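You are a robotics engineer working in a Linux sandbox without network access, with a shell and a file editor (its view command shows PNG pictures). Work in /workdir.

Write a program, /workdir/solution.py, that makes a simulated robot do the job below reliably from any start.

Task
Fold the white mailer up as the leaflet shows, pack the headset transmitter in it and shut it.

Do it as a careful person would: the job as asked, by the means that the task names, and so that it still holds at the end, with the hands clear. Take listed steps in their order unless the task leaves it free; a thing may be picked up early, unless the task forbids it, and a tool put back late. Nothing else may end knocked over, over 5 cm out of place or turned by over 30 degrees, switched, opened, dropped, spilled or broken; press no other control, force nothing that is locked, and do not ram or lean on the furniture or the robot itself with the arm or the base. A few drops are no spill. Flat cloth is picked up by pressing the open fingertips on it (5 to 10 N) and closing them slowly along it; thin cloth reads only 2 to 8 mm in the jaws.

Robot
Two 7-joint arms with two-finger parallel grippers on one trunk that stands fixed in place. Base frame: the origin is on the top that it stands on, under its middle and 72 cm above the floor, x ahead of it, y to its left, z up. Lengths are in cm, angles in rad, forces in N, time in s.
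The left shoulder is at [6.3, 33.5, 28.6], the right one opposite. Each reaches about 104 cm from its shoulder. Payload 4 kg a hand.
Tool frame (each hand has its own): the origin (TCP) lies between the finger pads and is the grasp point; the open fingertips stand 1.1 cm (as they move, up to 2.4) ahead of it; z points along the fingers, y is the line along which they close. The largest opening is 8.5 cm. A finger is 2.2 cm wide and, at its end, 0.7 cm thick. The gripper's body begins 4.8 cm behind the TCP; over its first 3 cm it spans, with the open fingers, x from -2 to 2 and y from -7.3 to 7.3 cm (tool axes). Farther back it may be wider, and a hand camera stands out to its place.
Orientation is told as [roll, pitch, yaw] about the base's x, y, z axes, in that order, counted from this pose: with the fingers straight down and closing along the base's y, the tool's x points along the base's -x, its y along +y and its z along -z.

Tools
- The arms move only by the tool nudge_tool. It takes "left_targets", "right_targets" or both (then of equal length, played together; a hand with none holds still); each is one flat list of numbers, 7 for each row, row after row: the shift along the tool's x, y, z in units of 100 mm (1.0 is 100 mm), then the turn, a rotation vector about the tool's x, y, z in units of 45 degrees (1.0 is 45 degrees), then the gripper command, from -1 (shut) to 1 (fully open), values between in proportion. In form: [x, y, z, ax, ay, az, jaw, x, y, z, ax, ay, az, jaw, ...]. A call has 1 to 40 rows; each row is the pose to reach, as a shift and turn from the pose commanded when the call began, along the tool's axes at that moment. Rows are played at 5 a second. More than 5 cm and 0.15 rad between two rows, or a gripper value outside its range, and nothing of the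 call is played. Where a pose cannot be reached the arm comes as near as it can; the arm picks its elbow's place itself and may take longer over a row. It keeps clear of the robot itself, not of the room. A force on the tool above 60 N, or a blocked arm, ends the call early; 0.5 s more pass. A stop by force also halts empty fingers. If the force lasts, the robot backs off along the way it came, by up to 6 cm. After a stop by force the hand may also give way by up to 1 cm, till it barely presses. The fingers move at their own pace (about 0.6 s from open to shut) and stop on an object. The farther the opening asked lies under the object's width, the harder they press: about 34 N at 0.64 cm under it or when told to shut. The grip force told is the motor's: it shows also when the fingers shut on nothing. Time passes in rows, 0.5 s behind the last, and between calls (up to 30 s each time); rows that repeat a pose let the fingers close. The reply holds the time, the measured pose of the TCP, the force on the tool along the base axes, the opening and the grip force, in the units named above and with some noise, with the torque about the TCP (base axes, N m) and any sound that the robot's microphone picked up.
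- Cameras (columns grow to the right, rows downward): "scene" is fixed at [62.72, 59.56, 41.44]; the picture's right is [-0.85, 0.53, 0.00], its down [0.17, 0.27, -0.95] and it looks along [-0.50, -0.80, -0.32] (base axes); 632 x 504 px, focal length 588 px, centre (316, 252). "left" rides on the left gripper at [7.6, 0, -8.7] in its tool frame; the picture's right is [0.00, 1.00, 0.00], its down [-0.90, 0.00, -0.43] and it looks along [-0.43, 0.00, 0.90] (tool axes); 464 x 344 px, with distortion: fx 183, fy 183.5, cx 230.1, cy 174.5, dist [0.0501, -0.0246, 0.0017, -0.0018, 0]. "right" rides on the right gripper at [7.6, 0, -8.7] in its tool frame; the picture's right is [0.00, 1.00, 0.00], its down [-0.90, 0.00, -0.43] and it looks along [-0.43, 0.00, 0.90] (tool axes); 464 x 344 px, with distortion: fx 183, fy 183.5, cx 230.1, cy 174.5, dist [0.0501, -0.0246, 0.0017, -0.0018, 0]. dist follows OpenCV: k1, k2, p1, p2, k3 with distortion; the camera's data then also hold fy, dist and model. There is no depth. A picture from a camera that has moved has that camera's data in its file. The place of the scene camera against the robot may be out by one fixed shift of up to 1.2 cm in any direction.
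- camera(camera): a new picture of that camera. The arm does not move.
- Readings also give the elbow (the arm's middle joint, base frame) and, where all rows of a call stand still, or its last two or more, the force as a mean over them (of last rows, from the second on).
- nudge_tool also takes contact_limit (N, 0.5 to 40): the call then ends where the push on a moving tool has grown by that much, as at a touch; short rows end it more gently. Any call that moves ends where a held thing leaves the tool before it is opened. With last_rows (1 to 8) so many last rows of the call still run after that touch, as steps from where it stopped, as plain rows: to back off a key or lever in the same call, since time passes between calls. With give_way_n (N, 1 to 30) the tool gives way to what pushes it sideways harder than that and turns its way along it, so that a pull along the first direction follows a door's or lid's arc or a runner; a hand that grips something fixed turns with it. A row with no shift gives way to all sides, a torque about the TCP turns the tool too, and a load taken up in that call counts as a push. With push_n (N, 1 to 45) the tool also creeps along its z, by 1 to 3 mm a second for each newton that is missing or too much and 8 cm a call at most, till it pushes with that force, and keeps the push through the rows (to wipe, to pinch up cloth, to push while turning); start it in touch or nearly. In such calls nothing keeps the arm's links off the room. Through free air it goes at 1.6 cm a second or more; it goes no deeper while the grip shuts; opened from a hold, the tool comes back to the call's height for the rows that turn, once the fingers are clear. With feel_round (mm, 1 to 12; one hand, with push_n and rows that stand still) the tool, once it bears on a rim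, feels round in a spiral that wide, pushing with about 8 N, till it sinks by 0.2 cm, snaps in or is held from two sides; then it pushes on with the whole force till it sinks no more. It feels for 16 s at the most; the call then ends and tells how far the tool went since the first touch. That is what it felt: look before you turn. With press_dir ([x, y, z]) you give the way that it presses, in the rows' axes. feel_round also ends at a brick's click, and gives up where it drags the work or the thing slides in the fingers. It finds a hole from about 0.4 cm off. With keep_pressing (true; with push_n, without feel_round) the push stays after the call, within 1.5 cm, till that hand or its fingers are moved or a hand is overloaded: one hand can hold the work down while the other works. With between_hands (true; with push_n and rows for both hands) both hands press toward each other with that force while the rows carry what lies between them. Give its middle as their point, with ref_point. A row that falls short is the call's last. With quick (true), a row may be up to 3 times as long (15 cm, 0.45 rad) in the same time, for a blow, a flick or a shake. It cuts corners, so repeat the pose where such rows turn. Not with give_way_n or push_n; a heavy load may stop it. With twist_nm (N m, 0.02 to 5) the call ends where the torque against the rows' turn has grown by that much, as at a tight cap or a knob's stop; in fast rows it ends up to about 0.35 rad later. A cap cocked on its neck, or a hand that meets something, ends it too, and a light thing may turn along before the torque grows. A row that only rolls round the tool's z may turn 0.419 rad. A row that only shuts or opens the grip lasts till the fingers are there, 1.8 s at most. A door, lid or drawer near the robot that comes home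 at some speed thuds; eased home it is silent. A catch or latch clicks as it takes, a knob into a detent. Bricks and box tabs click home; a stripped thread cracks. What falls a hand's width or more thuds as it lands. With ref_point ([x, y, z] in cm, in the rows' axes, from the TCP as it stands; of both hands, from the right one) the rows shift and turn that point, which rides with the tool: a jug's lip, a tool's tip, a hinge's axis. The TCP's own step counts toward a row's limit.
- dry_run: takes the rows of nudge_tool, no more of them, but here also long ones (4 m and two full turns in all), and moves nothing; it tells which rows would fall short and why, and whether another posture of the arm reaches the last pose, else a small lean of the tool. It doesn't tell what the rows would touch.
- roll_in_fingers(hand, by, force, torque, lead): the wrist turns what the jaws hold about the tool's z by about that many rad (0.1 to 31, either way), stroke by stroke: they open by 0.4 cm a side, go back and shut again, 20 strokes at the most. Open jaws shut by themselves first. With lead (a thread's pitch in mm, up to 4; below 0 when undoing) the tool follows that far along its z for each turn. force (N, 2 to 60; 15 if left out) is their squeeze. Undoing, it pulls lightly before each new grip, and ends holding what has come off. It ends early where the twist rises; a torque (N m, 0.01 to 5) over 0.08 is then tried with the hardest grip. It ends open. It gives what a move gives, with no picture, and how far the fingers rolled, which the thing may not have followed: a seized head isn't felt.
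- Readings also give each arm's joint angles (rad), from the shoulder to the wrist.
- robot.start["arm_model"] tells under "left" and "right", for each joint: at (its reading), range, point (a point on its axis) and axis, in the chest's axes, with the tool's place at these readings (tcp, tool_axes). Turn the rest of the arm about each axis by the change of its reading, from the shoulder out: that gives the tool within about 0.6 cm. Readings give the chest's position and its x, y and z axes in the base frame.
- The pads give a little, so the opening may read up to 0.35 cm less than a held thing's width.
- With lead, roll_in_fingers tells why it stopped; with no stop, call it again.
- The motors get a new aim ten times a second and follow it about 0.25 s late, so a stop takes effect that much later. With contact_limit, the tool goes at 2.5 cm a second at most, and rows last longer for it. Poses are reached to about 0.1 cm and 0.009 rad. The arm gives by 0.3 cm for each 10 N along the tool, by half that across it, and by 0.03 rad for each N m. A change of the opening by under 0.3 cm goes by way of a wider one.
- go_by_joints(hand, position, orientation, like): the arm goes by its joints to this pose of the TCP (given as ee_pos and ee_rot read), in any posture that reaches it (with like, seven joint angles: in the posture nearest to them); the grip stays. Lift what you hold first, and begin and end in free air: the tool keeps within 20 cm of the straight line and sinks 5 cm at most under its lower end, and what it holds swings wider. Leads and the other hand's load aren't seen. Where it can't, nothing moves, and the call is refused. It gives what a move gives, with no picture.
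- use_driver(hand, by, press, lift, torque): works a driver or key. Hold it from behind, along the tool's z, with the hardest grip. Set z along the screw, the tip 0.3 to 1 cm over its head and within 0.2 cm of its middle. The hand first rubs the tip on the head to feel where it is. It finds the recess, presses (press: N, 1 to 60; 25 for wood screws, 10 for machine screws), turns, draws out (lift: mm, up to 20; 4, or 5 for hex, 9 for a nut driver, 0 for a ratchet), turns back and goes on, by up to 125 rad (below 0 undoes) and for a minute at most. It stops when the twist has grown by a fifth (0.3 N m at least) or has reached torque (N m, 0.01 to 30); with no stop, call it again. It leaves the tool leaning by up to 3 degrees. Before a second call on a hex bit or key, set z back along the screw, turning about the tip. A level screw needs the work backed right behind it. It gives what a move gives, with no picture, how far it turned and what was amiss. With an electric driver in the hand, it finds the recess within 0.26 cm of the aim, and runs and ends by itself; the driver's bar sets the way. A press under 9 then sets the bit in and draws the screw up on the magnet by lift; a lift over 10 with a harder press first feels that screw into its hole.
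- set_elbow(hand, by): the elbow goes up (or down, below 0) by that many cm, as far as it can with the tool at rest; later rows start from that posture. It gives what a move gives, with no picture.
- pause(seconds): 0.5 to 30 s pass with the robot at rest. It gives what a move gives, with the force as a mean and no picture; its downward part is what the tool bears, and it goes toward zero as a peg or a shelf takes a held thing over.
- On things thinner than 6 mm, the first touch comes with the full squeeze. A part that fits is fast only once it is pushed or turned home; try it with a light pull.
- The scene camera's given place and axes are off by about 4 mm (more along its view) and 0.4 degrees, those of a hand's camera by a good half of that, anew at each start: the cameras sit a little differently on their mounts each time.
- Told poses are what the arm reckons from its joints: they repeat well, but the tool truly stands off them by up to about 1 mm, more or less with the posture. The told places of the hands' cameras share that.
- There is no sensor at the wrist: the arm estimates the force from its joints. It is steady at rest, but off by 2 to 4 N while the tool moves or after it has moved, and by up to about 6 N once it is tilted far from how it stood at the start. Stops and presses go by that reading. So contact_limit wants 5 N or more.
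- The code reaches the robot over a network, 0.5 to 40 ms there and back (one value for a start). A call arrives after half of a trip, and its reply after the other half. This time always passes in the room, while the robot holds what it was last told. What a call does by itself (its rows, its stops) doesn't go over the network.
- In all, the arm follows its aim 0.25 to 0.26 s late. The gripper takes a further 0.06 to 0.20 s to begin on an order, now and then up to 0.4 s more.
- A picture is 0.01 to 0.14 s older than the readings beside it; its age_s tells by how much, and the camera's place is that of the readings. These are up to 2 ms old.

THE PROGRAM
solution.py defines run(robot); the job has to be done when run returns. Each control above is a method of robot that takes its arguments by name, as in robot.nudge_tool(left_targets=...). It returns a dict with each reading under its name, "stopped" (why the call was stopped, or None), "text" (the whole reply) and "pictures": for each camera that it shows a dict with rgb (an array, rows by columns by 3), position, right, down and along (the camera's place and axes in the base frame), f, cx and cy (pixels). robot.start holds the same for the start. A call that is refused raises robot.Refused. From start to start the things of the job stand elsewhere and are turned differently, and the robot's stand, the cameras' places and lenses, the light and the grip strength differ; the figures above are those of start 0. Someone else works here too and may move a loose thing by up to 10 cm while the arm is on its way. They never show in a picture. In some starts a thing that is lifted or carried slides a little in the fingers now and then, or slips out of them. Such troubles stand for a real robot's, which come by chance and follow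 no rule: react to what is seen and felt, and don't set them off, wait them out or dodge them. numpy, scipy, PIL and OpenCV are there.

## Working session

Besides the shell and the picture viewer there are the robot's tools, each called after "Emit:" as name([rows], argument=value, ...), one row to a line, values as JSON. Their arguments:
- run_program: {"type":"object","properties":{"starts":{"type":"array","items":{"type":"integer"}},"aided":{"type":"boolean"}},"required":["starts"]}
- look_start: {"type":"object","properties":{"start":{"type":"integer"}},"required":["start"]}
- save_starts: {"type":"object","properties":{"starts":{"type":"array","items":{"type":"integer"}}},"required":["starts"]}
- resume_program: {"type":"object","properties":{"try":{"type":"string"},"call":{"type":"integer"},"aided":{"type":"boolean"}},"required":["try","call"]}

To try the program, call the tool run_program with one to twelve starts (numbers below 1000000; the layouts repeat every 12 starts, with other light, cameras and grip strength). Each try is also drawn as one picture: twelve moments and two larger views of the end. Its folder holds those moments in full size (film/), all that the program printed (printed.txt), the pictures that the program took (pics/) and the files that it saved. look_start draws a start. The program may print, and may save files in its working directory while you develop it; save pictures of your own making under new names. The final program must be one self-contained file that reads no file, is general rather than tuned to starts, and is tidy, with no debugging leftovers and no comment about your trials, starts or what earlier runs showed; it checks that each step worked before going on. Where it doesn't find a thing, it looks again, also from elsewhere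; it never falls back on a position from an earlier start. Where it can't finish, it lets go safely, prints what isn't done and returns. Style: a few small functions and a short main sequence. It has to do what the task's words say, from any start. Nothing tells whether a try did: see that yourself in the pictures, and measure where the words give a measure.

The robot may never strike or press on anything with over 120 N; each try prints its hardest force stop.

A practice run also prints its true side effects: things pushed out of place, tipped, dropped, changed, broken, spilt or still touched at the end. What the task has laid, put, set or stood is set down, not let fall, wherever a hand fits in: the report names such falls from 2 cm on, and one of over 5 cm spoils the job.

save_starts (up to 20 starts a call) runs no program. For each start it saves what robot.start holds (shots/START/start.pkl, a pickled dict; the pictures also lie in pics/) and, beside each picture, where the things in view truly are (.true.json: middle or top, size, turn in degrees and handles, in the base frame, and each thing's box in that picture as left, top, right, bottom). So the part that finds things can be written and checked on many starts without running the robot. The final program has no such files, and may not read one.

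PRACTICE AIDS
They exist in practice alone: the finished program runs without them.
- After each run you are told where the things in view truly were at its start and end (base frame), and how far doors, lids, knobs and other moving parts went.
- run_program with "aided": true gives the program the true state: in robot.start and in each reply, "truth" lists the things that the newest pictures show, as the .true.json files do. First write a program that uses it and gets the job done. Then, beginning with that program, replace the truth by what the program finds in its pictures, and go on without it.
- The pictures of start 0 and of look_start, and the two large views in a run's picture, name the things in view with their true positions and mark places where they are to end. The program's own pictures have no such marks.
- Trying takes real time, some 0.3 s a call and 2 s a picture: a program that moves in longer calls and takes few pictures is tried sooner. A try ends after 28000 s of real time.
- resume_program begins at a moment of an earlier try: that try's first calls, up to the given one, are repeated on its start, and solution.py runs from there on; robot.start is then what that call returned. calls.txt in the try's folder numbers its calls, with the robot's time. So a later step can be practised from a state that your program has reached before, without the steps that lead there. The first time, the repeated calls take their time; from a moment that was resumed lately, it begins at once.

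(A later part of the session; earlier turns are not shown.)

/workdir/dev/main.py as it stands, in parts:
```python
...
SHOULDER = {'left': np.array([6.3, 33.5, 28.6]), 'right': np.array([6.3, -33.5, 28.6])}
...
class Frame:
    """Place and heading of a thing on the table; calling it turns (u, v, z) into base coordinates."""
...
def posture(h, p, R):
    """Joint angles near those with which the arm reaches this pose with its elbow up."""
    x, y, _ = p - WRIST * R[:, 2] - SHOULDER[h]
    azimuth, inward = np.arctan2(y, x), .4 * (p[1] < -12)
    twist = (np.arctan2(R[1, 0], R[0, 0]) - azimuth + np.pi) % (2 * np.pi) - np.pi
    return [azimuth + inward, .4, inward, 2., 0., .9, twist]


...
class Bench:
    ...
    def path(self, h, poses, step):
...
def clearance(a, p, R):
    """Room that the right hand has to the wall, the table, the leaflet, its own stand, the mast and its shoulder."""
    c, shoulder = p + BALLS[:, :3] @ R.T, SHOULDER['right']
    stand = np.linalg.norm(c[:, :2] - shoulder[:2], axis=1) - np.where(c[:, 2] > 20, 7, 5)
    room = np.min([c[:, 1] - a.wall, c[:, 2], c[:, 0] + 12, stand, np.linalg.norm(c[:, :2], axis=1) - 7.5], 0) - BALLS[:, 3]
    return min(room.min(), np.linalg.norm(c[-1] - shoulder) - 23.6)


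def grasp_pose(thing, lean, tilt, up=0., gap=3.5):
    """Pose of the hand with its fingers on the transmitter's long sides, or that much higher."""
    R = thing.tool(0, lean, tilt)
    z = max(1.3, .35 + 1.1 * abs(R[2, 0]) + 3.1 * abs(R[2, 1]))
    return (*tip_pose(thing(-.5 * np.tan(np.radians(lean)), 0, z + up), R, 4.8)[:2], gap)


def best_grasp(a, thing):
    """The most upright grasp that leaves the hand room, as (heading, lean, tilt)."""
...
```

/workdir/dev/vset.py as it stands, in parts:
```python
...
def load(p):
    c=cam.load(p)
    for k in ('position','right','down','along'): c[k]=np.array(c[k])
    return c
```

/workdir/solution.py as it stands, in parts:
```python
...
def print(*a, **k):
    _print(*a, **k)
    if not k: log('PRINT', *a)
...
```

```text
start 42: the program ran to its end; ended at 538 s after 280 calls; force stops 0; side effects: none; picture: runs/034_start42/film.png
truly, at the start (base frame, cm): white mailer middle [13.2, 0.2, 0.2], turned 85.0 degrees; headset transmitter middle [17.8, -25.1, 1.2], turned 36.0 degrees; white mailer inside top [12.8, 0.2, 0.3], turned 85.0 degrees; white mailer left front ear middle [19.9, -10.7, 0.2], turned to -0.0 degrees (shut 90.0, open 0.0)
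truly, at the end (base frame, cm): white mailer inside top [24.4, 5.2, 0.3], turned 90.0 degrees; white mailer lid middle [24.8, 5.2, 5.0], turned to 91.1 degrees (shut 90.0, open 0.0); white mailer back wall middle [19.7, 5.2, 2.7], turned to 91.5 degrees (shut 90.0, open 0.0); white mailer left wall top middle [24.8, -2.9, 5.3], turned to 90.8 degrees (shut 90.0, open 0.0); white mailer right wall top middle [24.8, 13.2, 5.3], turned to 82.4 degrees (shut 90.0, open 0.0); white mailer left lid wing middle [24.8, -2.1, 3.2], turned to 88.7 degrees (shut 90.0, open 0.0); white mailer right lid wing middle [24.8, 12.4, 3.2], turned to 89.3 degrees (shut 90.0, open 0.0); white mailer left inner wall middle [24.8, -2.5, 2.7], turned to 88.4 degrees (shut 90.0, open 0.0); white mailer right inner wall middle [24.8, 12.8, 2.8], turned to 96.7 degrees (shut 90.0, open 0.0); white mailer tuck flap middle [29.8, 5.2, 2.6], turned to 88.4 degrees (shut 90.0, open 0.0); white mailer front wall middle [30.1, 5.2, 2.7], turned to 88.9 degrees (shut 90.0, open 0.0); white mailer left outer wall middle [24.9, -3.2, 2.7], turned to 89.4 degrees (shut 90.0, open 0.0); white mailer right outer wall middle [24.8, 13.5, 2.7], turned to 89.5 degrees (shut 90.0, open 0.0); leaflet middle [-22.8, -1.3, 13.3], turned 100.0 degrees
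truly, parts that move: white mailer left front ear turns from 90 (shut) to 0 (open) degrees: -0 at the start, -46.6 to 163.8 on the way, 89.4 at the end; white mailer right front ear turns from 90 (shut) to 0 (open) degrees: -0 at the start, -46.6 to 172 on the way, 89.4 at the end; white mailer right inner wall turns from 90 (shut) to 0 (open) degrees: 0 at the start, 0 to 110.1 on the way, 96.7 at the end; white mailer right wall top turns from 90 (shut) to 0 (open) degrees: 0 at the start, -0.7 to 98.9 on the way, 82.4 at the end; white mailer right outer wall turns from 90 (shut) to 0 (open) degrees: -0 at the start, -0.1 to 90.6 on the way, 89.5 at the end; white mailer front wall turns from 90 (shut) to 0 (open) degrees: 0 at the start, 0 to 151.2 on the way, 88.9 at the end; white mailer left outer wall turns from 90 (shut) to 0 (open) degrees: -0 at the start, -0 to 90.6 on the way, 89.4 at the end; white mailer back wall turns from 90 (shut) to 0 (open) degrees: -0 at the start, -0.1 to 151.7 on the way, 91.5 at the end

start 43: the program ran to its end; ended at 547 s after 285 calls; force stops 0; side effects: none; picture: runs/034_start43/film.png
truly, at the start (base frame, cm): white mailer middle [16.4, -8.0, 0.2], turned 83.0 degrees; headset transmitter middle [-0.4, -22.9, 1.2], turned 37.0 degrees; white mailer inside top [16.0, -7.9, 0.3], turned 83.0 degrees; white mailer left inner wall middle [14.5, -24.5, 0.2], turned to 0.0 degrees (shut 90.0, open 0.0); white mailer left wall top middle [14.8, -21.7, 0.2], turned to 0.0 degrees (shut 90.0, open 0.0); white mailer left front ear middle [22.9, -19.1, 0.2], turned to -0.0 degrees (shut 90.0, open 0.0); white mailer left outer wall middle [15.2, -18.8, 0.2], turned to -0.0 degrees (shut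 90.0, open 0.0); white mailer left back ear middle [7.6, -17.3, 0.2], turned to 0.0 degrees (shut 90.0, open 0.0); white mailer front wall middle [24.2, -8.9, 0.2], turned to 0.0 degrees (shut 90.0, open 0.0); white mailer left lid wing middle [0.0, -15.1, 0.2], turned to 0.0 degrees (shut 90.0, open 0.0); white mailer back wall middle [8.7, -7.1, 0.2], turned to -0.0 degrees (shut 90.0, open 0.0); white mailer lid middle [1.1, -6.2, 0.2], turned to -0.0 degrees (shut 90.0, open 0.0); white mailer right front ear middle [25.3, 1.3, 0.2], turned to -0.0 degrees (shut 90.0, open 0.0); white mailer right outer wall middle [17.7, 2.9, 0.2], turned to -0.0 degrees (shut 90.0, open 0.0); white mailer right back ear middle [10.0, 3.1, 0.2], turned to 0.0 degrees (shut 90.0, open 0.0); white mailer right wall top middle [18.0, 5.7, 0.2], turned to 0.0 degrees (shut 90.0, open 0.0)
truly, at the end (base frame, cm): white mailer lid middle [23.4, 5.1, 5.0], turned to 91.1 degrees (shut 90.0, open 0.0); white mailer back wall middle [18.3, 5.1, 2.7], turned to 91.5 degrees (shut 90.0, open 0.0); white mailer left wall top middle [23.5, -2.9, 5.3], turned to 90.4 degrees (shut 90.0, open 0.0); white mailer right wall top middle [23.5, 13.1, 5.2], turned to 93.7 degrees (shut 90.0, open 0.0); white mailer left lid wing middle [23.5, -2.1, 3.2], turned to 89.3 degrees (shut 90.0, open 0.0); white mailer right lid wing middle [23.5, 12.3, 3.2], turned to 88.7 degrees (shut 90.0, open 0.0); white mailer left inner wall middle [23.5, -2.5, 2.7], turned to 88.8 degrees (shut 90.0, open 0.0); white mailer tuck flap middle [28.5, 5.1, 2.6], turned to 88.4 degrees (shut 90.0, open 0.0); white mailer right inner wall middle [23.5, 12.7, 2.7], turned to 85.5 degrees (shut 90.0, open 0.0); white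 mailer front wall middle [28.8, 5.1, 2.7], turned to 88.9 degrees (shut 90.0, open 0.0); white mailer left outer wall middle [23.5, -3.3, 2.7], turned to 89.4 degrees (shut 90.0, open 0.0); white mailer right outer wall middle [23.5, 13.5, 2.7], turned to 89.5 degrees (shut 90.0, open 0.0)
truly, parts that move: white mailer left inner wall turns from 90 (shut) to 0 (open) degrees: 0 at the start, 0 to 109.9 on the way, 88.8 at the end; white mailer left wall top turns from 90 (shut) to 0 (open) degrees: 0 at the start, 0 to 99.2 on the way, 90.4 at the end; white mailer left front ear turns from 90 (shut) to 0 (open) degrees: -0 at the start, -48.9 to 164.7 on the way, 89.4 at the end; white mailer left outer wall turns from 90 (shut) to 0 (open) degrees: -0 at the start, -0 to 90.6 on the way, 89.4 at the end; white mailer left back ear turns from 90 (shut) to 0 (open) degrees: 0 at the start, -50.6 to 160.4 on the way, 89.4 at the end; white mailer front wall turns from 90 (shut) to 0 (open) degrees: 0 at the start, 0 to 151.8 on the way, 88.9 at the end; white mailer left lid wing turns from 90 (shut) to 0 (open) degrees: 0 at the start, 0 to 154.7 on the way, 89.3 at the end; white mailer back wall turns from 90 (shut) to 0 (open) degrees: -0 at the start, -0 to 154.2 on the way, 91.5 at the end

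start 44: the program ran to its end; ended at 545 s after 289 calls; force stops 0; side effects: none; picture: runs/034_start44/film.png
truly, at the start (base frame, cm): white mailer middle [18.9, 6.0, 0.2], turned 76.0 degrees; headset transmitter middle [16.9, -28.5, 1.2], turned -76.0 degrees; white mailer inside top [18.5, 6.1, 0.3], turned 76.0 degrees; white mailer right front ear middle [28.9, 14.0, 0.2], turned to -0.0 degrees (shut 90.0, open 0.0); white mailer front wall middle [26.4, 4.1, 0.2], turned to 0.0 degrees (shut 90.0, open 0.0); white mailer right outer wall middle [21.6, 16.6, 0.2], turned to -0.0 degrees (shut 90.0, open 0.0); white mailer right wall top middle [22.3, 19.4, 0.2], turned to 0.0 degrees (shut 90.0, open 0.0); white mailer left front ear middle [23.8, -5.8, 0.2], turned to -0.0 degrees (shut 90.0, open 0.0); white mailer right inner wall middle [23.0, 22.1, 0.2], turned to 0.0 degrees (shut 90.0, open 0.0); white mailer left outer wall middle [16.2, -4.6, 0.2], turned to -0.0 degrees (shut 90.0, open 0.0); white mailer right back ear middle [14.0, 17.8, 0.2], turned to 0.0 degrees (shut 90.0, open 0.0); white mailer left wall top middle [15.5, -7.3, 0.2], turned to 0.0 degrees (shut 90.0, open 0.0); white mailer back wall middle [11.3, 7.9, 0.2], turned to -0.0 degrees (shut 90.0, open 0.0)
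truly, at the end (base frame, cm): white mailer middle [24.5, 5.2, 0.2], turned 91.0 degrees; headset transmitter middle [24.6, -32.0, 1.2], turned -69.0 degrees; white mailer inside top [24.1, 5.2, 0.3], turned 91.0 degrees; white mailer left wall top middle [24.6, -2.8, 5.3], turned to 90.6 degrees (shut 90.0, open 0.0); white mailer left outer wall middle [24.6, -3.1, 2.7], turned to 89.4 degrees (shut 90.0, open 0.0); white mailer left front ear middle [27.6, -2.8, 2.6], turned to 89.4 degrees (shut 90.0, open 0.0); white mailer left inner wall middle [24.6, -2.4, 2.7], turned to 88.6 degrees (shut 90.0, open 0.0); white mailer left lid wing middle [18.6, -2.1, 10.7], turned to 88.8 degrees (shut 90.0, open 0.0); white mailer right front ear middle [27.4, 13.3, 2.6], turned to 89.4 degrees (shut 90.0, open 0.0); white mailer right wall top middle [24.4, 13.2, 5.2], turned to 92.8 degrees (shut 90.0, open 0.0); white mailer right outer wall middle [24.4, 13.6, 2.7], turned to 89.4 degrees (shut 90.0, open 0.0); white mailer right inner wall middle [24.4, 12.9, 2.7], turned to 86.4 degrees (shut 90.0, open 0.0); white mailer right lid wing middle [18.4, 12.4, 10.7], turned to 88.5 degrees (shut 90.0, open 0.0); white mailer front wall middle [29.8, 5.3, 2.7], turned to 90.0 degrees (shut 90.0, open 0.0); white mailer back wall middle [19.1, 5.2, 2.7], turned to 86.7 degrees (shut 90.0, open 0.0); white mailer lid middle [16.9, 5.1, 9.9], turned to -21.0 degrees (shut 90.0, open 0.0)
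truly, parts that move: white mailer right front ear turns from 90 (shut) to 0 (open) degrees: -0 at the start, -51.6 to 170.6 on the way, 89.4 at the end; white mailer front wall turns from 90 (shut) to 0 (open) degrees: 0 at the start, 0 to 152.6 on the way, 90 at the end; white mailer right outer wall turns from 90 (shut) to 0 (open) degrees: -0 at the start, -0 to 90.7 on the way, 89.4 at the end; white mailer right wall top turns from 90 (shut) to 0 (open) degrees: 0 at the start, -0.7 to 98.9 on the way, 92.8 at the end; white mailer left front ear turns from 90 (shut) to 0 (open) degrees: -0 at the start, -51.6 to 167.3 on the way, 89.4 at the end; white mailer right inner wall turns from 90 (shut) to 0 (open) degrees: 0 at the start, 0 to 110.8 on the way, 86.4 at the end; white mailer left outer wall turns from 90 (shut) to 0 (open) degrees: -0 at the start, -0 to 90.6 on the way, 89.4 at the end; white mailer right back ear turns from 90 (shut) to 0 (open) degrees: 0 at the start, -43.5 to 164.1 on the way, 89.4 at the end
Could not pack the transmitter: the transmitter was moved
Could not pack the transmitter: stopped in row 1 (right hand): the arm was blocked (upper arm on something outside); the commanded pose is now the measured one
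The right hand could not back off: stopped in row 2 (right hand): the arm was blocked; the commanded pose is now the measured one
Could not pack the transmitter: stopped in row 1 (right hand): the arm was blocked (upper arm on something outside); the commanded pose is now the measured one
The right hand could not back off: stopped in row 2 (right hand): the arm was blocked (upper arm on something outside); the commanded pose is now the measured one
GAVE UP

start 45: the program ran to its end; ended at 533 s after 275 calls; force stops 0; side effects: none; picture: runs/034_start45/film.png
truly, at the start (base frame, cm): white mailer middle [21.0, -10.4, 0.2], turned 100.0 degrees; headset transmitter middle [17.7, -35.4, 1.2], turned -111.0 degrees; white mailer inside top [20.6, -10.5, 0.3], turned 100.0 degrees; white mailer left inner wall middle [24.0, -26.7, 0.2], turned to 0.0 degrees (shut 90.0, open 0.0); white mailer left wall top middle [23.5, -24.0, 0.2], turned to 0.0 degrees (shut 90.0, open 0.0); white mailer left front ear middle [30.4, -19.1, 0.2], turned to -0.0 degrees (shut 90.0, open 0.0); white mailer left outer wall middle [23.0, -21.1, 0.2], turned to -0.0 degrees (shut 90.0, open 0.0); white mailer left back ear middle [15.3, -21.9, 0.2], turned to 0.0 degrees (shut 90.0, open 0.0); white mailer front wall middle [28.7, -9.0, 0.2], turned to 0.0 degrees (shut 90.0, open 0.0); white mailer left lid wing middle [7.4, -22.1, 0.2], turned to 0.0 degrees (shut 90.0, open 0.0); white mailer back wall middle [13.3, -11.8, 0.2], turned to -0.0 degrees (shut 90.0, open 0.0); white mailer right front ear middle [26.7, 1.1, 0.2], turned to -0.0 degrees (shut 90.0, open 0.0); white mailer lid middle [5.8, -13.2, 0.2], turned to -0.0 degrees (shut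 90.0, open 0.0); white mailer right outer wall middle [19.1, 0.3, 0.2], turned to -0.0 degrees (shut 90.0, open 0.0)
truly, at the end (base frame, cm): white mailer lid middle [24.2, 5.2, 5.0], turned to 91.1 degrees (shut 90.0, open 0.0); white mailer back wall middle [19.1, 5.2, 2.7], turned to 91.5 degrees (shut 90.0, open 0.0); white mailer left wall top middle [24.3, -2.8, 5.3], turned to 89.1 degrees (shut 90.0, open 0.0); white mailer right wall top middle [24.2, 13.2, 5.2], turned to 92.8 degrees (shut 90.0, open 0.0); white mailer left lid wing middle [24.3, -2.0, 3.2], turned to 88.9 degrees (shut 90.0, open 0.0); white mailer right lid wing middle [24.2, 12.4, 3.2], turned to 89.9 degrees (shut 90.0, open 0.0); white mailer left inner wall middle [24.3, -2.4, 2.8], turned to 90.1 degrees (shut 90.0, open 0.0); white mailer right inner wall middle [24.2, 12.8, 2.7], turned to 86.4 degrees (shut 90.0, open 0.0); white mailer front wall middle [29.5, 5.2, 2.7], turned to 88.9 degrees (shut 90.0, open 0.0); white mailer left outer wall middle [24.3, -3.2, 2.7], turned to 89.5 degrees (shut 90.0, open 0.0); white mailer right outer wall middle [24.2, 13.5, 2.7], turned to 89.5 degrees (shut 90.0, open 0.0); white mailer left front ear middle [27.3, -2.8, 2.6], turned to 89.7 degrees (shut 90.0, open 0.0)
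truly, parts that move: white mailer left inner wall turns from 90 (shut) to 0 (open) degrees: 0 at the start, 0 to 109.1 on the way, 90.1 at the end; white mailer left wall top turns from 90 (shut) to 0 (open) degrees: 0 at the start, 0 to 99.3 on the way, 89.1 at the end; white mailer left front ear turns from 90 (shut) to 0 (open) degrees: -0 at the start, -48.9 to 161.7 on the way, 89.7 at the end; white mailer left outer wall turns from 90 (shut) to 0 (open) degrees: -0 at the start, -0 to 90.6 on the way, 89.5 at the end; white mailer left back ear turns from 90 (shut) to 0 (open) degrees: 0 at the start, -47.3 to 163 on the way, 89.4 at the end; white mailer front wall turns from 90 (shut) to 0 (open) degrees: 0 at the start, 0 to 151.8 on the way, 88.9 at the end; white mailer left lid wing turns from 90 (shut) to 0 (open) degrees: 0 at the start, 0 to 154.8 on the way, 88.9 at the end; white mailer back wall turns from 90 (shut) to 0 (open) degrees: -0 at the start, -0 to 153.3 on the way, 91.5 at the end

start 46: the program ran to its end; ended at 541 s after 278 calls; force stops 0; side effects: none; picture: runs/034_start46/film.png
truly, at the start (base frame, cm): white mailer middle [16.1, -0.3, 0.2], turned 84.0 degrees; headset transmitter middle [26.2, -27.1, 1.2], turned 91.0 degrees; white mailer inside top [15.7, -0.3, 0.3], turned 84.0 degrees; white mailer left inner wall middle [14.4, -16.9, 0.2], turned to 0.0 degrees (shut 90.0, open 0.0); white mailer left front ear middle [22.7, -11.3, 0.2], turned to -0.0 degrees (shut 90.0, open 0.0); white mailer left wall top middle [14.7, -14.0, 0.2], turned to 0.0 degrees (shut 90.0, open 0.0); white mailer left outer wall middle [15.0, -11.2, 0.2], turned to -0.0 degrees (shut 90.0, open 0.0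); white mailer front wall middle [23.8, -1.1, 0.2], turned to 0.0 degrees (shut 90.0, open 0.0); white mailer right front ear middle [24.8, 9.1, 0.2], turned to -0.0 degrees (shut 90.0, open 0.0); white mailer left back ear middle [7.4, -9.7, 0.2], turned to 0.0 degrees (shut 90.0, open 0.0)
truly, at the end (base frame, cm): white mailer middle [24.6, 5.1, 0.2], turned 90.0 degrees; white mailer lid middle [24.6, 5.1, 5.0], turned to 91.1 degrees (shut 90.0, open 0.0); white mailer back wall middle [19.4, 5.1, 2.7], turned to 91.5 degrees (shut 90.0, open 0.0); white mailer left wall top middle [24.7, -2.9, 5.3], turned to 90.0 degrees (shut 90.0, open 0.0); white mailer right wall top middle [24.6, 13.1, 5.2], turned to 92.9 degrees (shut 90.0, open 0.0); white mailer left lid wing middle [24.7, -2.1, 3.2], turned to 88.7 degrees (shut 90.0, open 0.0); white mailer right lid wing middle [24.6, 12.3, 3.2], turned to 89.2 degrees (shut 90.0, open 0.0); white mailer left inner wall middle [24.7, -2.5, 2.8], turned to 89.2 degrees (shut 90.0, open 0.0); white mailer tuck flap middle [29.6, 5.2, 2.6], turned to 88.4 degrees (shut 90.0, open 0.0); white mailer right inner wall middle [24.6, 12.7, 2.7], turned to 86.3 degrees (shut 90.0, open 0.0); white mailer front wall middle [29.9, 5.2, 2.7], turned to 88.9 degrees (shut 90.0, open 0.0); white mailer left outer wall middle [24.7, -3.2, 2.7], turned to 89.5 degrees (shut 90.0, open 0.0); white mailer right outer wall middle [24.6, 13.5, 2.7], turned to 89.5 degrees (shut 90.0, open 0.0)
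truly, parts that move: white mailer left inner wall turns from 90 (shut) to 0 (open) degrees: 0 at the start, 0 to 110.5 on the way, 89.2 at the end; white mailer left front ear turns from 90 (shut) to 0 (open) degrees: -0 at the start, -50.8 to 164.3 on the way, 89.4 at the end; white mailer left wall top turns from 90 (shut) to 0 (open) degrees: 0 at the start, 0 to 99.2 on the way, 90 at the end; white mailer left outer wall turns from 90 (shut) to 0 (open) degrees: -0 at the start, -0 to 90.6 on the way, 89.5 at the end; white mailer front wall turns from 90 (shut) to 0 (open) degrees: 0 at the start, 0 to 152.3 on the way, 88.9 at the end; white mailer right front ear turns from 90 (shut) to 0 (open) degrees: -0 at the start, -50.8 to 170.1 on the way, 89.4 at the end; white mailer left back ear turns from 90 (shut) to 0 (open) degrees: 0 at the start, -35.8 to 159.9 on the way, 89.4 at the end; white mailer right inner wall turns from 90 (shut) to 0 (open) degrees: 0 at the start, 0 to 111.1 on the way, 86.3 at the end

start 47: the program ran to its end; ended at 567 s after 305 calls; force stops 0; side effects: none; picture: runs/034_start47/film.png
truly, at the start (base frame, cm): white mailer middle [18.1, -4.2, 0.2], turned 117.0 degrees; headset transmitter middle [16.3, -29.8, 1.2], turned 178.0 degrees; white mailer inside top [17.7, -4.4, 0.3], turned 117.0 degrees; white mailer left inner wall middle [25.7, -19.0, 0.2], turned to 0.0 degrees (shut 90.0, open 0.0); white mailer left front ear middle [29.6, -9.8, 0.2], turned to -0.0 degrees (shut 90.0, open 0.0); white mailer left wall top middle [24.4, -16.5, 0.2], turned to 0.0 degrees (shut 90.0, open 0.0); white mailer left back ear middle [15.9, -16.8, 0.2], turned to 0.0 degrees (shut 90.0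, open 0.0); white mailer left outer wall middle [23.1, -13.9, 0.2], turned to -0.0 degrees (shut 90.0, open 0.0); white mailer front wall middle [25.0, -0.6, 0.2], turned to 0.0 degrees (shut 90.0, open 0.0); white mailer left lid wing middle [8.4, -19.3, 0.2], turned to 0.0 degrees (shut 90.0, open 0.0); white mailer right front ear middle [20.2, 8.4, 0.2], turned to -0.0 degrees (shut 90.0, open 0.0); white mailer back wall middle [11.1, -7.7, 0.2], turned to -0.0 degrees (shut 90.0, open 0.0); white mailer lid middle [4.3, -11.2, 0.2], turned to -0.0 degrees (shut 90.0, open 0.0); white mailer tuck flap middle [-2.1, -14.5, 0.2], turned to -0.0 degrees (shut 90.0, open 0.0); white mailer right outer wall middle [13.1, 5.5, 0.2], turned to -0.0 degrees (shut 90.0, open 0.0)
truly, at the end (base frame, cm): white mailer middle [24.3, 5.2, 0.2], turned 91.0 degrees; white mailer inside top [23.9, 5.2, 0.3], turned 91.0 degrees; white mailer lid middle [24.3, 5.2, 5.0], turned to 91.1 degrees (shut 90.0, open 0.0); white mailer back wall middle [19.2, 5.1, 2.7], turned to 91.5 degrees (shut 90.0, open 0.0); white mailer right wall top middle [24.2, 13.2, 5.2], turned to 93.1 degrees (shut 90.0, open 0.0); white mailer left wall top middle [24.5, -2.8, 5.3], turned to 90.3 degrees (shut 90.0, open 0.0); white mailer right lid wing middle [24.2, 12.5, 3.2], turned to 88.7 degrees (shut 90.0, open 0.0); white mailer left lid wing middle [24.4, -2.0, 3.2], turned to 89.0 degrees (shut 90.0, open 0.0); white mailer right inner wall middle [24.2, 12.9, 2.7], turned to 86.1 degrees (shut 90.0, open 0.0); white mailer left inner wall middle [24.4, -2.4, 2.8], turned to 88.9 degrees (shut 90.0, open 0.0); white mailer front wall middle [29.6, 5.3, 2.7], turned to 88.9 degrees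 (shut 90.0, open 0.0); white mailer right outer wall middle [24.2, 13.6, 2.7], turned to 89.5 degrees (shut 90.0, open 0.0); white mailer left outer wall middle [24.5, -3.1, 2.7], turned to 89.4 degrees (shut 90.0, open 0.0); white mailer right front ear middle [27.2, 13.3, 2.6], turned to 89.4 degrees (shut 90.0, open 0.0); white mailer left front ear middle [27.5, -2.8, 2.6], turned to 89.4 degrees (shut 90.0, open 0.0); cap electrode middle [16.8, 41.8, 1.8], turned 90.0 degrees
truly, parts that move: white mailer left inner wall turns from 90 (shut) to 0 (open) degrees: 0 at the start, 0 to 110 on the way, 88.9 at the end; white mailer left front ear turns from 90 (shut) to 0 (open) degrees: -0 at the start, -48.7 to 166 on the way, 89.4 at the end; white mailer left wall top turns from 90 (shut) to 0 (open) degrees: 0 at the start, 0 to 99 on the way, 90.3 at the end; white mailer left back ear turns from 90 (shut) to 0 (open) degrees: 0 at the start, -41.9 to 160.5 on the way, 89.4 at the end; white mailer left outer wall turns from 90 (shut) to 0 (open) degrees: -0 at the start, -0 to 90.7 on the way, 89.4 at the end; white mailer front wall turns from 90 (shut) to 0 (open) degrees: 0 at the start, 0 to 151.7 on the way, 88.9 at the end; white mailer left lid wing turns from 90 (shut) to 0 (open) degrees: 0 at the start, 0 to 154.3 on the way, 89 at the end; white mailer right front ear turns from 90 (shut) to 0 (open) degrees: -0 at the start, -48.7 to 166.8 on the way, 89.4 at the end
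Could not pack the transmitter: stopped in row 4 (right hand): the held thing left the tool; the commanded pose is now the measured one
```

```bash
cd /workdir && for s in 44 47; do echo "--- $s"; sed -n '/=== mark 10/,$p' runs/034_start$s/log.txt | cut -c1-200 | head -60; done; grep -h "see TRANS" runs/034_start*/log.txt | awk '{print $7}' | sort | uniq -c | head; tail -40 runs/034_start44/calls.txt | cut -c1-160
```

```text
--- 44
=== mark 10 pack the transmitter call 229 t 451.3 shift [-0.48  0.22  0.3 ] 19:13:39
[231] see BOX 24.57 5.14 0.7 q=0.83  E [ 10. -16.] | 
   shows PACKED False
[234] see TRANSMITTER 16.99 -28.60 -76.2 q=0.93  E [  5. -35.] | 
[236] see TRANSMITTER 16.99 -28.65 -76.8 q=0.94  E [ 10. -18.] | 
[238] see TRANSMITTER 20.90 -31.84 -72.3 q=0.70  E [15. -9.] | 
PRINT Could not pack the transmitter: the transmitter was moved
[247] see BOX 24.57 5.14 1.1 q=0.85  E [  8. -15.] | 
   shows PACKED False
[250] see TRANSMITTER 24.14 -34.69 -68.8 q=0.93  E [  5. -36.] | 
[251] go_by_joints | 
[253] see TRANSMITTER 24.29 -34.70 -68.8 q=0.96  E [ 13. -32.] | 
[254] pick_up:720 r lag[-0.04 -0.    0.04] F3 g7.53 q4=2.49 | 
[255] see TRANSMITTER 24.34 -34.60 -68.7 q=0.94  E [ 24. -31.] | 
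[256] pick_up:723 r lag[-0.06  0.05 -0.02] F3 g7.53 q4=2.51 | 
[257] pick_up:725 r lag[-0.08  0.05 -0.01] F2 g5.00 q4=2.51 | 
[258] pack:753 r lag[-0.08  0.04  0.04] F3 g5.00 q4=2.50 | 
   ! stop stopped in row 1 (right hand): the arm was blocked (upper arm on something outside); the commanded pose is now
PRINT Could not pack the transmitter: stopped in row 1 (right hand): the arm was blocked (upper arm on something outside); the commanded pose is now the measured one
   ! stop stopped in row 12 (right hand): the force on the tool changed by as much as was asked; the commanded pose now 
[265] let_go:200 r lag[ 0.    0.   -0.01] F3 g5.95 q4=2.49 | 
   ! stop stopped in row 2 (right hand): the arm was blocked; the commanded pose is now the measured one
PRINT The right hand could not back off: stopped in row 2 (right hand): the arm was blocked; the commanded pose is now the measured one
[268] go_by_joints | 
[270] see BOX 24.57 5.11 1.0 q=0.85  E [ 13. -17.] | 
   shows PACKED False
[273] see TRANSMITTER 24.38 -33.40 -68.7 q=0.95  E [  5. -35.] | 
[274] go_by_joints | 
[276] see TRANSMITTER 24.44 -33.31 -69.3 q=0.96  E [ 13. -31.] | 
[278] see TRANSMITTER 24.53 -33.26 -68.7 q=0.94  E [ 23. -30.] | 
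[279] pick_up:723 r lag[ 0.04 -0.05 -0.01] F1 g7.53 q4=2.49 | 
[280] pick_up:725 r lag[ 0.04 -0.04  0.1 ] F1 g4.95 q4=2.49 | 
[281] pack:753 r lag[ 0.03 -0.03  0.03] F4 g4.95 q4=2.48 | 
   ! stop stopped in row 1 (right hand): the arm was blocked (upper arm on something outside); the commanded pose is now
PRINT Could not pack the transmitter: stopped in row 1 (right hand): the arm was blocked (upper arm on something outside); the commanded pose is now the measured one
   ! stop stopped in row 11 (right hand): the force on the tool changed by as much as was asked; the commanded pose now 
   ! stop stopped in row 2 (right hand): the arm was blocked (upper arm on something outside); the commanded pose is now
PRINT The right hand could not back off: stopped in row 2 (right hand): the arm was blocked (upper arm on something outside); the commanded pose is now the measured one
PRINT GAVE UP
--- 47
=== mark 10 pack the transmitter call 228 t 450.0 shift [ 0.15 -0.08 -0.3 ] 19:13:39
[230] see BOX 24.35 5.34 1.0 q=0.84  E [  7. -14.] | 
   shows PACKED False
[233] see TRANSMITTER 16.41 -29.69 -2.2 q=0.98  E [  6. -37.] | 
[235] see TRANSMITTER 16.41 -29.69 -2.0 q=0.96  E [ 18. -21.] | 
[237] see TRANSMITTER 16.40 -29.74 -2.0 q=0.84  E [ 28. -19.] | 
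[246] see TRANSMITTER 22.24 -11.96 0.6 q=0.99  E [  6. -22.] | 
[248] see TRANSMITTER 22.29 -12.01 0.3 q=0.98  E [ 11. -14.] | 
   ! stop stopped in row 4 (right hand): the held thing left the tool; the commanded pose is now the measured one
PRINT Could not pack the transmitter: stopped in row 4 (right hand): the held thing left the tool; the commanded pose is now the measured one
[261] see BOX 24.38 5.34 0.9 q=0.82  E [  6. -13.] | 
   shows PACKED False
[264] see TRANSMITTER 22.35 -12.01 -2.2 q=0.92  E [  6. -38.] | 
[266] see TRANSMITTER 22.34 -11.90 -2.3 q=0.99  E [  6. -22.] | 
[268] see TRANSMITTER 22.43 -12.01 -2.3 q=0.97  E [ 11. -15.] | 
[279] see BOX 24.36 5.37 0.9 q=0.79  E [  8. -15.] | 
   shows PACKED True
   done | 
=== mark 11 shut the lid call 281 t 515.2 shift [ 0.15 -0.08 -0.3 ] 19:15:50
[283] see BOX 24.36 5.40 0.6 q=0.79  E [  8. -15.] | 
[285] hold_rim:603 r lag[0.07 0.06 0.81] F21 g6.17 q4=2.43 | 
[289] close_lid:646 l lag[ 0.21 -0.05  0.29] F6 g5.47 q4=2.20 | 
   ! stop stopped in row 1 (left hand): the held thing left the tool; the commanded pose is now the measured one
[291] close_lid:649 r lag[0.1  0.12 0.78] F26 g6.24 q4=2.43 | 
[296] pause | 
   ! stop stopped in row 3 (right hand): the held thing left the tool; the commanded pose is now the measured one
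[302] go_by_joints | 
   shows FRONT 0.65
   done | 
=== mark 12 end call 305 t 566.9 shift [ 0.15 -0.08 -0.3 ] 19:17:37
      1 q=0.67
      1 q=0.68
      1 q=0.70
      2 q=0.73
      1 q=0.81
      1 q=0.84
      1 q=0.88
      1 q=0.89
      2 q=0.90
      1 q=0.91
250 477.4 s camera
251 484.8 s go_by_joints
252 485.8 s nudge_tool
253 485.8 s camera
254 487.4 s nudge_tool
255 487.5 s camera
256 488.9 s nudge_tool
257 490.8 s nudge_tool
258 491.6 s nudge_tool
259 494.5 s nudge_tool
260 495.8 s nudge_tool
261 496.7 s nudge_tool
262 497.5 s nudge_tool
263 498.8 s nudge_tool
264 501.9 s nudge_tool
265 503.2 s nudge_tool
266 504.1 s nudge_tool
267 505.0 s nudge_tool
268 512.9 s go_by_joints
269 513.8 s nudge_tool
270 513.9 s camera
271 514.3 s camera
272 517.0 s nudge_tool
273 517.1 s camera
274 524.3 s go_by_joints
275 525.3 s nudge_tool
276 525.3 s camera
277 527.0 s nudge_tool
278 527.0 s camera
279 528.5 s nudge_tool
280 530.4 s nudge_tool
281 531.1 s nudge_tool
282 534.2 s nudge_tool
283 535.5 s nudge_tool
284 536.6 s nudge_tool
285 537.4 s nudge_tool
286 538.7 s nudge_tool
287 541.5 s nudge_tool
288 542.9 s nudge_tool
289 544.9 s nudge_tool
```

View /workdir/runs/034_start44/film.png

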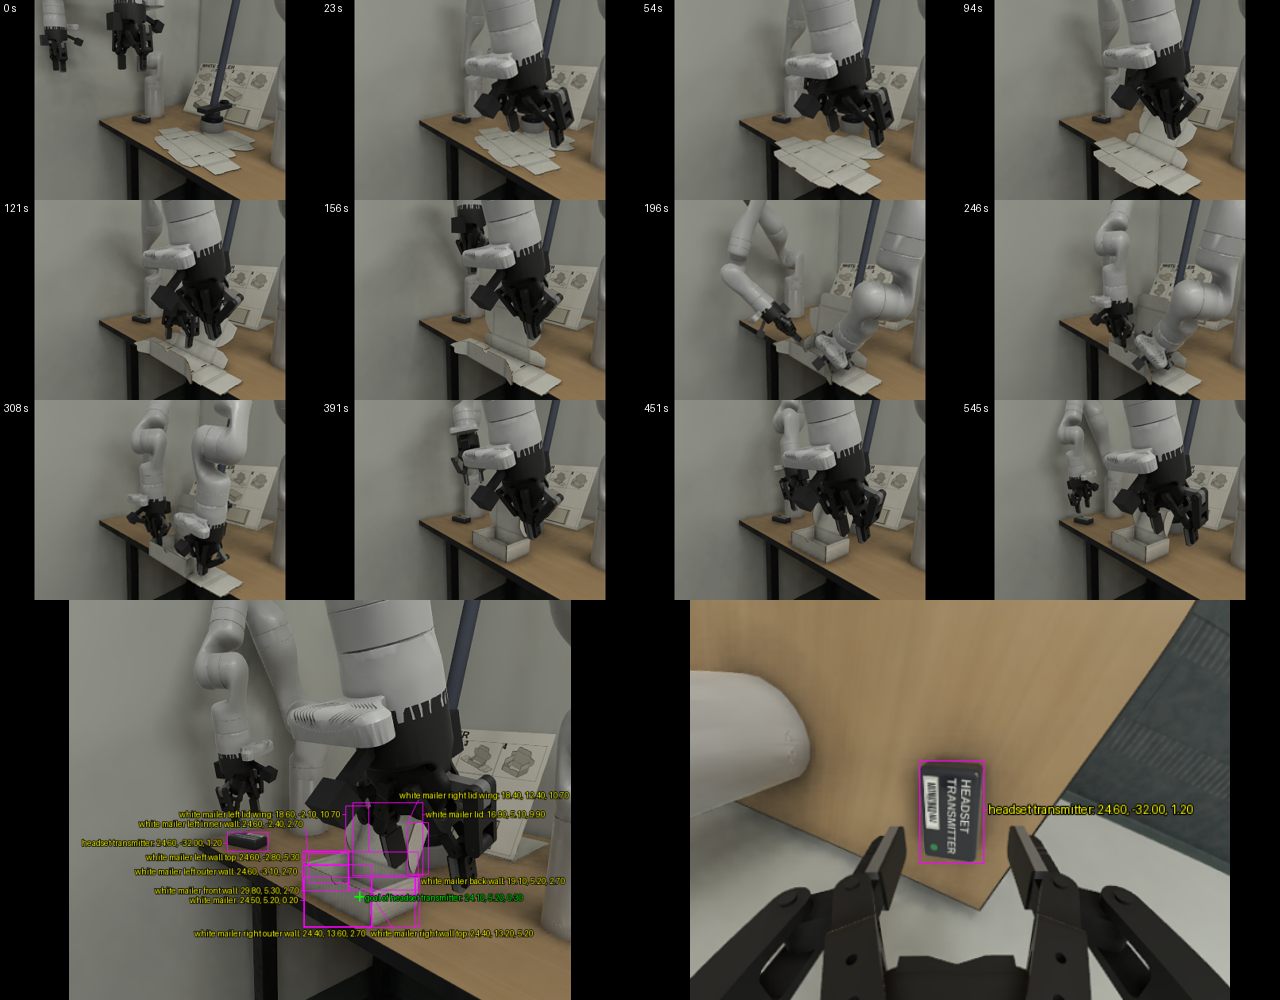

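```bash
cd /workdir; ls dev; ls runs/034_start44; sed -n 250,266p runs/034_start44/calls.txt; head -c 1500 runs/034_start44/printed.txt
```

```text
bak
base.py
cam.py
dbg.py
dbg2.py
e1.py
e2.py
e3.py
e4.py
e5.py
e6.py
e7.py
e8.py
e9.py
fake.py
geo.py
kin.py
last.sh
lib.py
main.py
mk.sh
mk2.sh
mont.py
p1.py
p2.py
p3.py
post.py
vfine.py
vis.py
vset.py
vsum.py
vtest.py
vtr.py
vtr2.py
vtr3.py
x1.py
x2.py
x3.py
x4.py
x5.py
calls.txt
film
film.png
log.txt
mark0.pkl
mark1.pkl
mark10.pkl
mark2.pkl
mark3.pkl
mark4.pkl
mark5.pkl
mark6.pkl
mark7.pkl
mark8.pkl
mark9.pkl
pics
printed.txt
solution.py
250 477.4 s camera
251 484.8 s go_by_joints
252 485.8 s nudge_tool
253 485.8 s camera
254 487.4 s nudge_tool
255 487.5 s camera
256 488.9 s nudge_tool
257 490.8 s nudge_tool
258 491.6 s nudge_tool
259 494.5 s nudge_tool
260 495.8 s nudge_tool
261 496.7 s nudge_tool
262 497.5 s nudge_tool
263 498.8 s nudge_tool
264 501.9 s nudge_tool
265 503.2 s nudge_tool
266 504.1 s nudge_tool
Could not pack the transmitter: the transmitter was moved
Could not pack the transmitter: stopped in row 1 (right hand): the arm was blocked (upper arm on something outside); the commanded pose is now the measured one
The right hand could not back off: stopped in row 2 (right hand): the arm was blocked; the commanded pose is now the measured one
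Could not pack the transmitter: stopped in row 1 (right hand): the arm was blocked (upper arm on something outside); the commanded pose is now the measured one
The right hand could not back off: stopped in row 2 (right hand): the arm was blocked (upper arm on something outside); the commanded pose is now the measured one
GAVE UP
```

```bash
cd /workdir && cat dev/kin.py; cat dev/post.py | head -60; python3 -c "
import pickle;st=pickle.load(open('shots/0/start.pkl','rb'));import pprint;pprint.pprint(st['arm_model']['right'],width=200,compact=True)"; cat runs/034_start44/pics/255_right.json | head -c 600; ls runs/034_start44/pics | tail -22 | tr '\n' ' '
```

```text
import numpy as np, pickle
from scipy.spatial.transform import Rotation as Rot
ST=pickle.load(open('/workdir/shots/0/start.pkl','rb'))
def rotm(a,t):
    K=np.array([[0,-a[2],a[1]],[a[2],0,-a[0]],[-a[1],a[0],0]]); return np.eye(3)+np.sin(t)*K+(1-np.cos(t))*K@K
class Arm:
    def __init__(s,h,st=ST):
        m=st['arm_model'][h]; c=np.array(st['chest position'])
        s.q0=np.array(m['at']); s.rng=np.array(m['range']); s.pt=np.array(m['point'])+c
        s.ax=np.array(m['axis']); s.ax/=np.linalg.norm(s.ax,axis=1)[:,None]
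        s.tcp=np.array(m['tcp'])+c; s.R=Rot.from_matrix(np.array(m['tool_axes']).T).as_matrix()
    def fk(s,q):
        R=np.eye(3); t=np.zeros(3); P=[];A=[]
        for i in range(7):
            p=R@s.pt[i]+t; a=R@s.ax[i]; P.append(p);A.append(a)
            Q=rotm(a,q[i]-s.q0[i]); R=Q@R; t=Q@(t-p)+p
        return R@s.tcp+t,R@s.R,np.array(P),np.array(A)
    def ik(s,p,R,q,it=100,margin=0.03):
        q=np.array(q,float); lo=s.rng[:,0]+margin; hi=s.rng[:,1]-margin
        for _ in range(it):
            pp,RR,P,A=s.fk(q)
            e=np.r_[(p-pp)/30,Rot.from_matrix(R@RR.T).as_rotvec()]
            if np.linalg.norm(e)<1e-3: return q,True
            J=np.r_[np.cross(A,pp-P).T/30,A.T]
            free=np.ones(7,bool)
            for _ in range(3):
                Jf=J*free; d=Jf.T@np.linalg.solve(Jf@Jf.T+1e-3*np.eye(6),e)
                bad=((q<=lo)&(d<0))|((q>=hi)&(d>0))
                if not bad.any(): break
                free&=~bad
            d*=min(1,0.3/max(1e-9,np.abs(d).max()))
            q=np.clip(q+d,lo,hi)
        return q,False
if __name__=='__main__':
    import sys; sys.path.insert(0,'/workdir/dev')
    from base import *
    A=Arm('right')
    print(A.fk([0.87,0.12,0.19,2.21,-0.44,1.21,-0.62])[:2])
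    A.rng[6]=[-99,99]
    q0=[1.49,0.39,0.43,1.81,0.06,1.36,-2.65]
    for tip in ([22,-5,2],[30,-5,2],[12,-5,2],[24,-20,2],[24,10,2]):
        print('tip',tip)
        for az in range(0,360,45):
            # az: direction in which the wrist leans
            q,ok=A.ik(np.array(tip)+[0,0,2.4],R0,q0); mx=0
            for t in range(5,95,5):
                R=rz(az)@ry(t)@rz(-az)@R0
                q2,ok=A.ik(tipat(tip,R),R,q)
                if not ok: break
                q=q2;mx=t
            print('  lean az',az,'max',mx,q)
import sys; sys.path.insert(0,'/workdir/dev')
from kin import *; from lib import *
np.set_printoptions(precision=2, suppress=True, linewidth=200)
ARM={h:Arm(h) for h in HANDS}
def posture(h,pose,show=True):
    A=ARM[h]; p,R=pose[:2]; best=[]
    w=p-31*R[:,2]; sh=A.pt[1]; az=np.arctan2(w[1]-sh[1],w[0]-sh[0])
    for d in (0,-.4,.4,-.8,.8):
        for q7 in (-2,0,2):
            q,ok=A.ik(p,R,[(az if h=='right' else -az)+d,.7,-d*1.3,1.8,0,1,q7],margin=.02)
            if ok:
                el=A.fk(q)[2][3]; m=np.minimum(q-A.rng[:,0],A.rng[:,1]-q)
                best.append((el[2]+20*min(np.delete(m,3).min(),.5)-20*(q[1]<0)-5*abs(q[2]),q,el))
    if not best: print(h,'UNREACHABLE'); return None
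    _,q,el=max(best,key=lambda t:t[0])
    if show: print(h,q,'elbow',el)
    return q
def follow(h,poses,q):
    A=ARM[h]; lo=q.copy(); hi=q.copy()
    for i,(p,R,g) in enumerate(poses):
        q,ok=A.ik(p,R,q,margin=.02)
        if not ok: print('  short at',i)
        lo=np.minimum(lo,q); hi=np.maximum(hi,q)
    print('  range',lo,hi); return q
{'at': [0.50876, 0.4407, 1.06029, 1.7099, -0.40771, 1.2343, -2.49198],
 'axis': [[0.0, 0.0, 1.0], [-0.4871, 0.8734, 0.0], [-0.3726, -0.2078, -0.9044], [0.4513, 0.8111, -0.3722], [-0.7514, 0.5703, 0.3317], [0.6051, 0.7961, 0.002], [0.0001, -0.0025, 1.0]],
 'point': [[6.0, -33.0, -12.83], [6.26, -33.47, 0.0], [14.41, -29.66, 19.03], [22.54, -24.77, 37.82], [38.49, -36.14, 30.67], [46.46, -42.17, 27.16], [46.47, -42.11, 10.41]],
 'range': [[-3.05433, 3.05433], [-2.19911, 2.19911], [-3.05433, 3.05433], [0.03491, 2.53073], [-3.05433, 3.05433], [-2.04204, 2.04204], [-3.05433, 3.05433]],
 'slides': [False, False, False, False, False, False, False],
 'tcp': [46.46, -42.07, -3.79],
 'tool_axes': [[-1.0, 0.0003, 0.0001], [0.0003, 1.0, 0.0025], [-0.0001, 0.0025, -1.0]]}
272_right.json 272_right.png 281_right.json 281_right.png 282_right.json 282_right.png 285_right.json 285_right.png 288_right.json 288_right.png 290_right.json 290_right.png 306_right.json 306_right.png 307_right.json 307_right.png 309_right.json 309_right.png 312_right.json 312_right.png 314_right.json 314_right.png cat: runs/034_start44/pics/255_right.json: No such file or directory
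```

```bash
cd /workdir && cat > dev/gr.py <<'EOF'
import sys; sys.path.insert(0,'/workdir/dev')
import numpy as np, types, main as M, kin
np.set_printoptions(precision=2,suppress=True,linewidth=200)
a=types.SimpleNamespace(wall=-42.8,edge=31.5)
for t in [(24.3,-34.6,-68.8),(17,-28.6,-76.5),(17.6,-33.8,-89),(17.7,-35.4,69)]:
    T=M.Frame(*t); spin,lean,tilt=M.best_grasp(a,T)
    p,R,_=M.grasp_pose(M.Frame(T.x,T.y,T.yaw+spin),lean,tilt)
    print(t,spin,lean,tilt,'clear',M.clearance(a,p,R),'wrist',p-31*R[:,2]-M.SHOULDER['right'],np.round(M.posture('right',p,R),2))
    p2,R2,_=M.grasp_pose(M.Frame(22.5,-12.4,0),lean,tilt,1)
    sp=M.Rot.from_matrix(R.T@R2).as_rotvec()
    print([round(np.linalg.norm(p+(p2-p)*k-31*(R@M.Rot.from_rotvec(sp*k).as_matrix())[:,2]-M.SHOULDER['right']),1) for k in np.linspace(0,1,11)])
EOF
python3 dev/gr.py; python3 - <<'EOF'
import json
for n in (288,290):
    d=json.load(open('/workdir/runs/034_start44/pics/%d_right.json'%n)); print({k:d[k] for k in ('position','along','right')})
EOF
```

```text
(24.3, -34.6, -68.8) 180 0 -12 clear 1.3891573996281572 wrist [24.42  1.39  5.11] [0.46 0.4  0.4  2.   0.   0.9  1.88]
[np.float64(25.0), np.float64(25.2), np.float64(25.2), np.float64(25.0), np.float64(24.6), np.float64(24.1), np.float64(23.5), np.float64(23.0), np.float64(22.5), np.float64(22.3), np.float64(22.4)]
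(17, -28.6, -76.5) 160 35 0 clear 2.8130698278186985 wrist [12.81 23.43 -0.16] [1.47 0.4  0.4  2.   0.   0.9  0.39]
[np.float64(26.7), np.float64(29.2), np.float64(31.6), np.float64(33.7), np.float64(35.5), np.float64(37.1), np.float64(38.4), np.float64(39.5), np.float64(40.2), np.float64(40.6), np.float64(40.8)]
(17.6, -33.8, -89) 160 35 -6 clear 2.5642823621263027 wrist [20.61 16.11 -0.31] [1.06 0.4  0.4  2.   0.   0.9  0.58]
[np.float64(26.2), np.float64(28.6), np.float64(30.7), np.float64(32.7), np.float64(34.3), np.float64(35.7), np.float64(36.9), np.float64(37.8), np.float64(38.4), np.float64(38.8), np.float64(39.0)]
(17.7, -35.4, 69) -20 35 0 clear 2.8130698278186985 wrist [23.64 12.18 -0.16] [0.88 0.4  0.4  2.   0.   0.9  0.38]
[np.float64(26.6), np.float64(28.6), np.float64(30.4), np.float64(32.2), np.float64(33.8), np.float64(35.2), np.float64(36.6), np.float64(37.8), np.float64(38.9), np.float64(39.9), np.float64(40.8)]
{'position': [24.67, -24.84, 22.87], 'along': [-0.0185, -0.4676, -0.8837], 'right': [0.9143, 0.3498, -0.2043]}
{'position': [23.71, -26.8, 14.45], 'along': [-0.0223, -0.4674, -0.8837], 'right': [0.9128, 0.351, -0.2086]}
```

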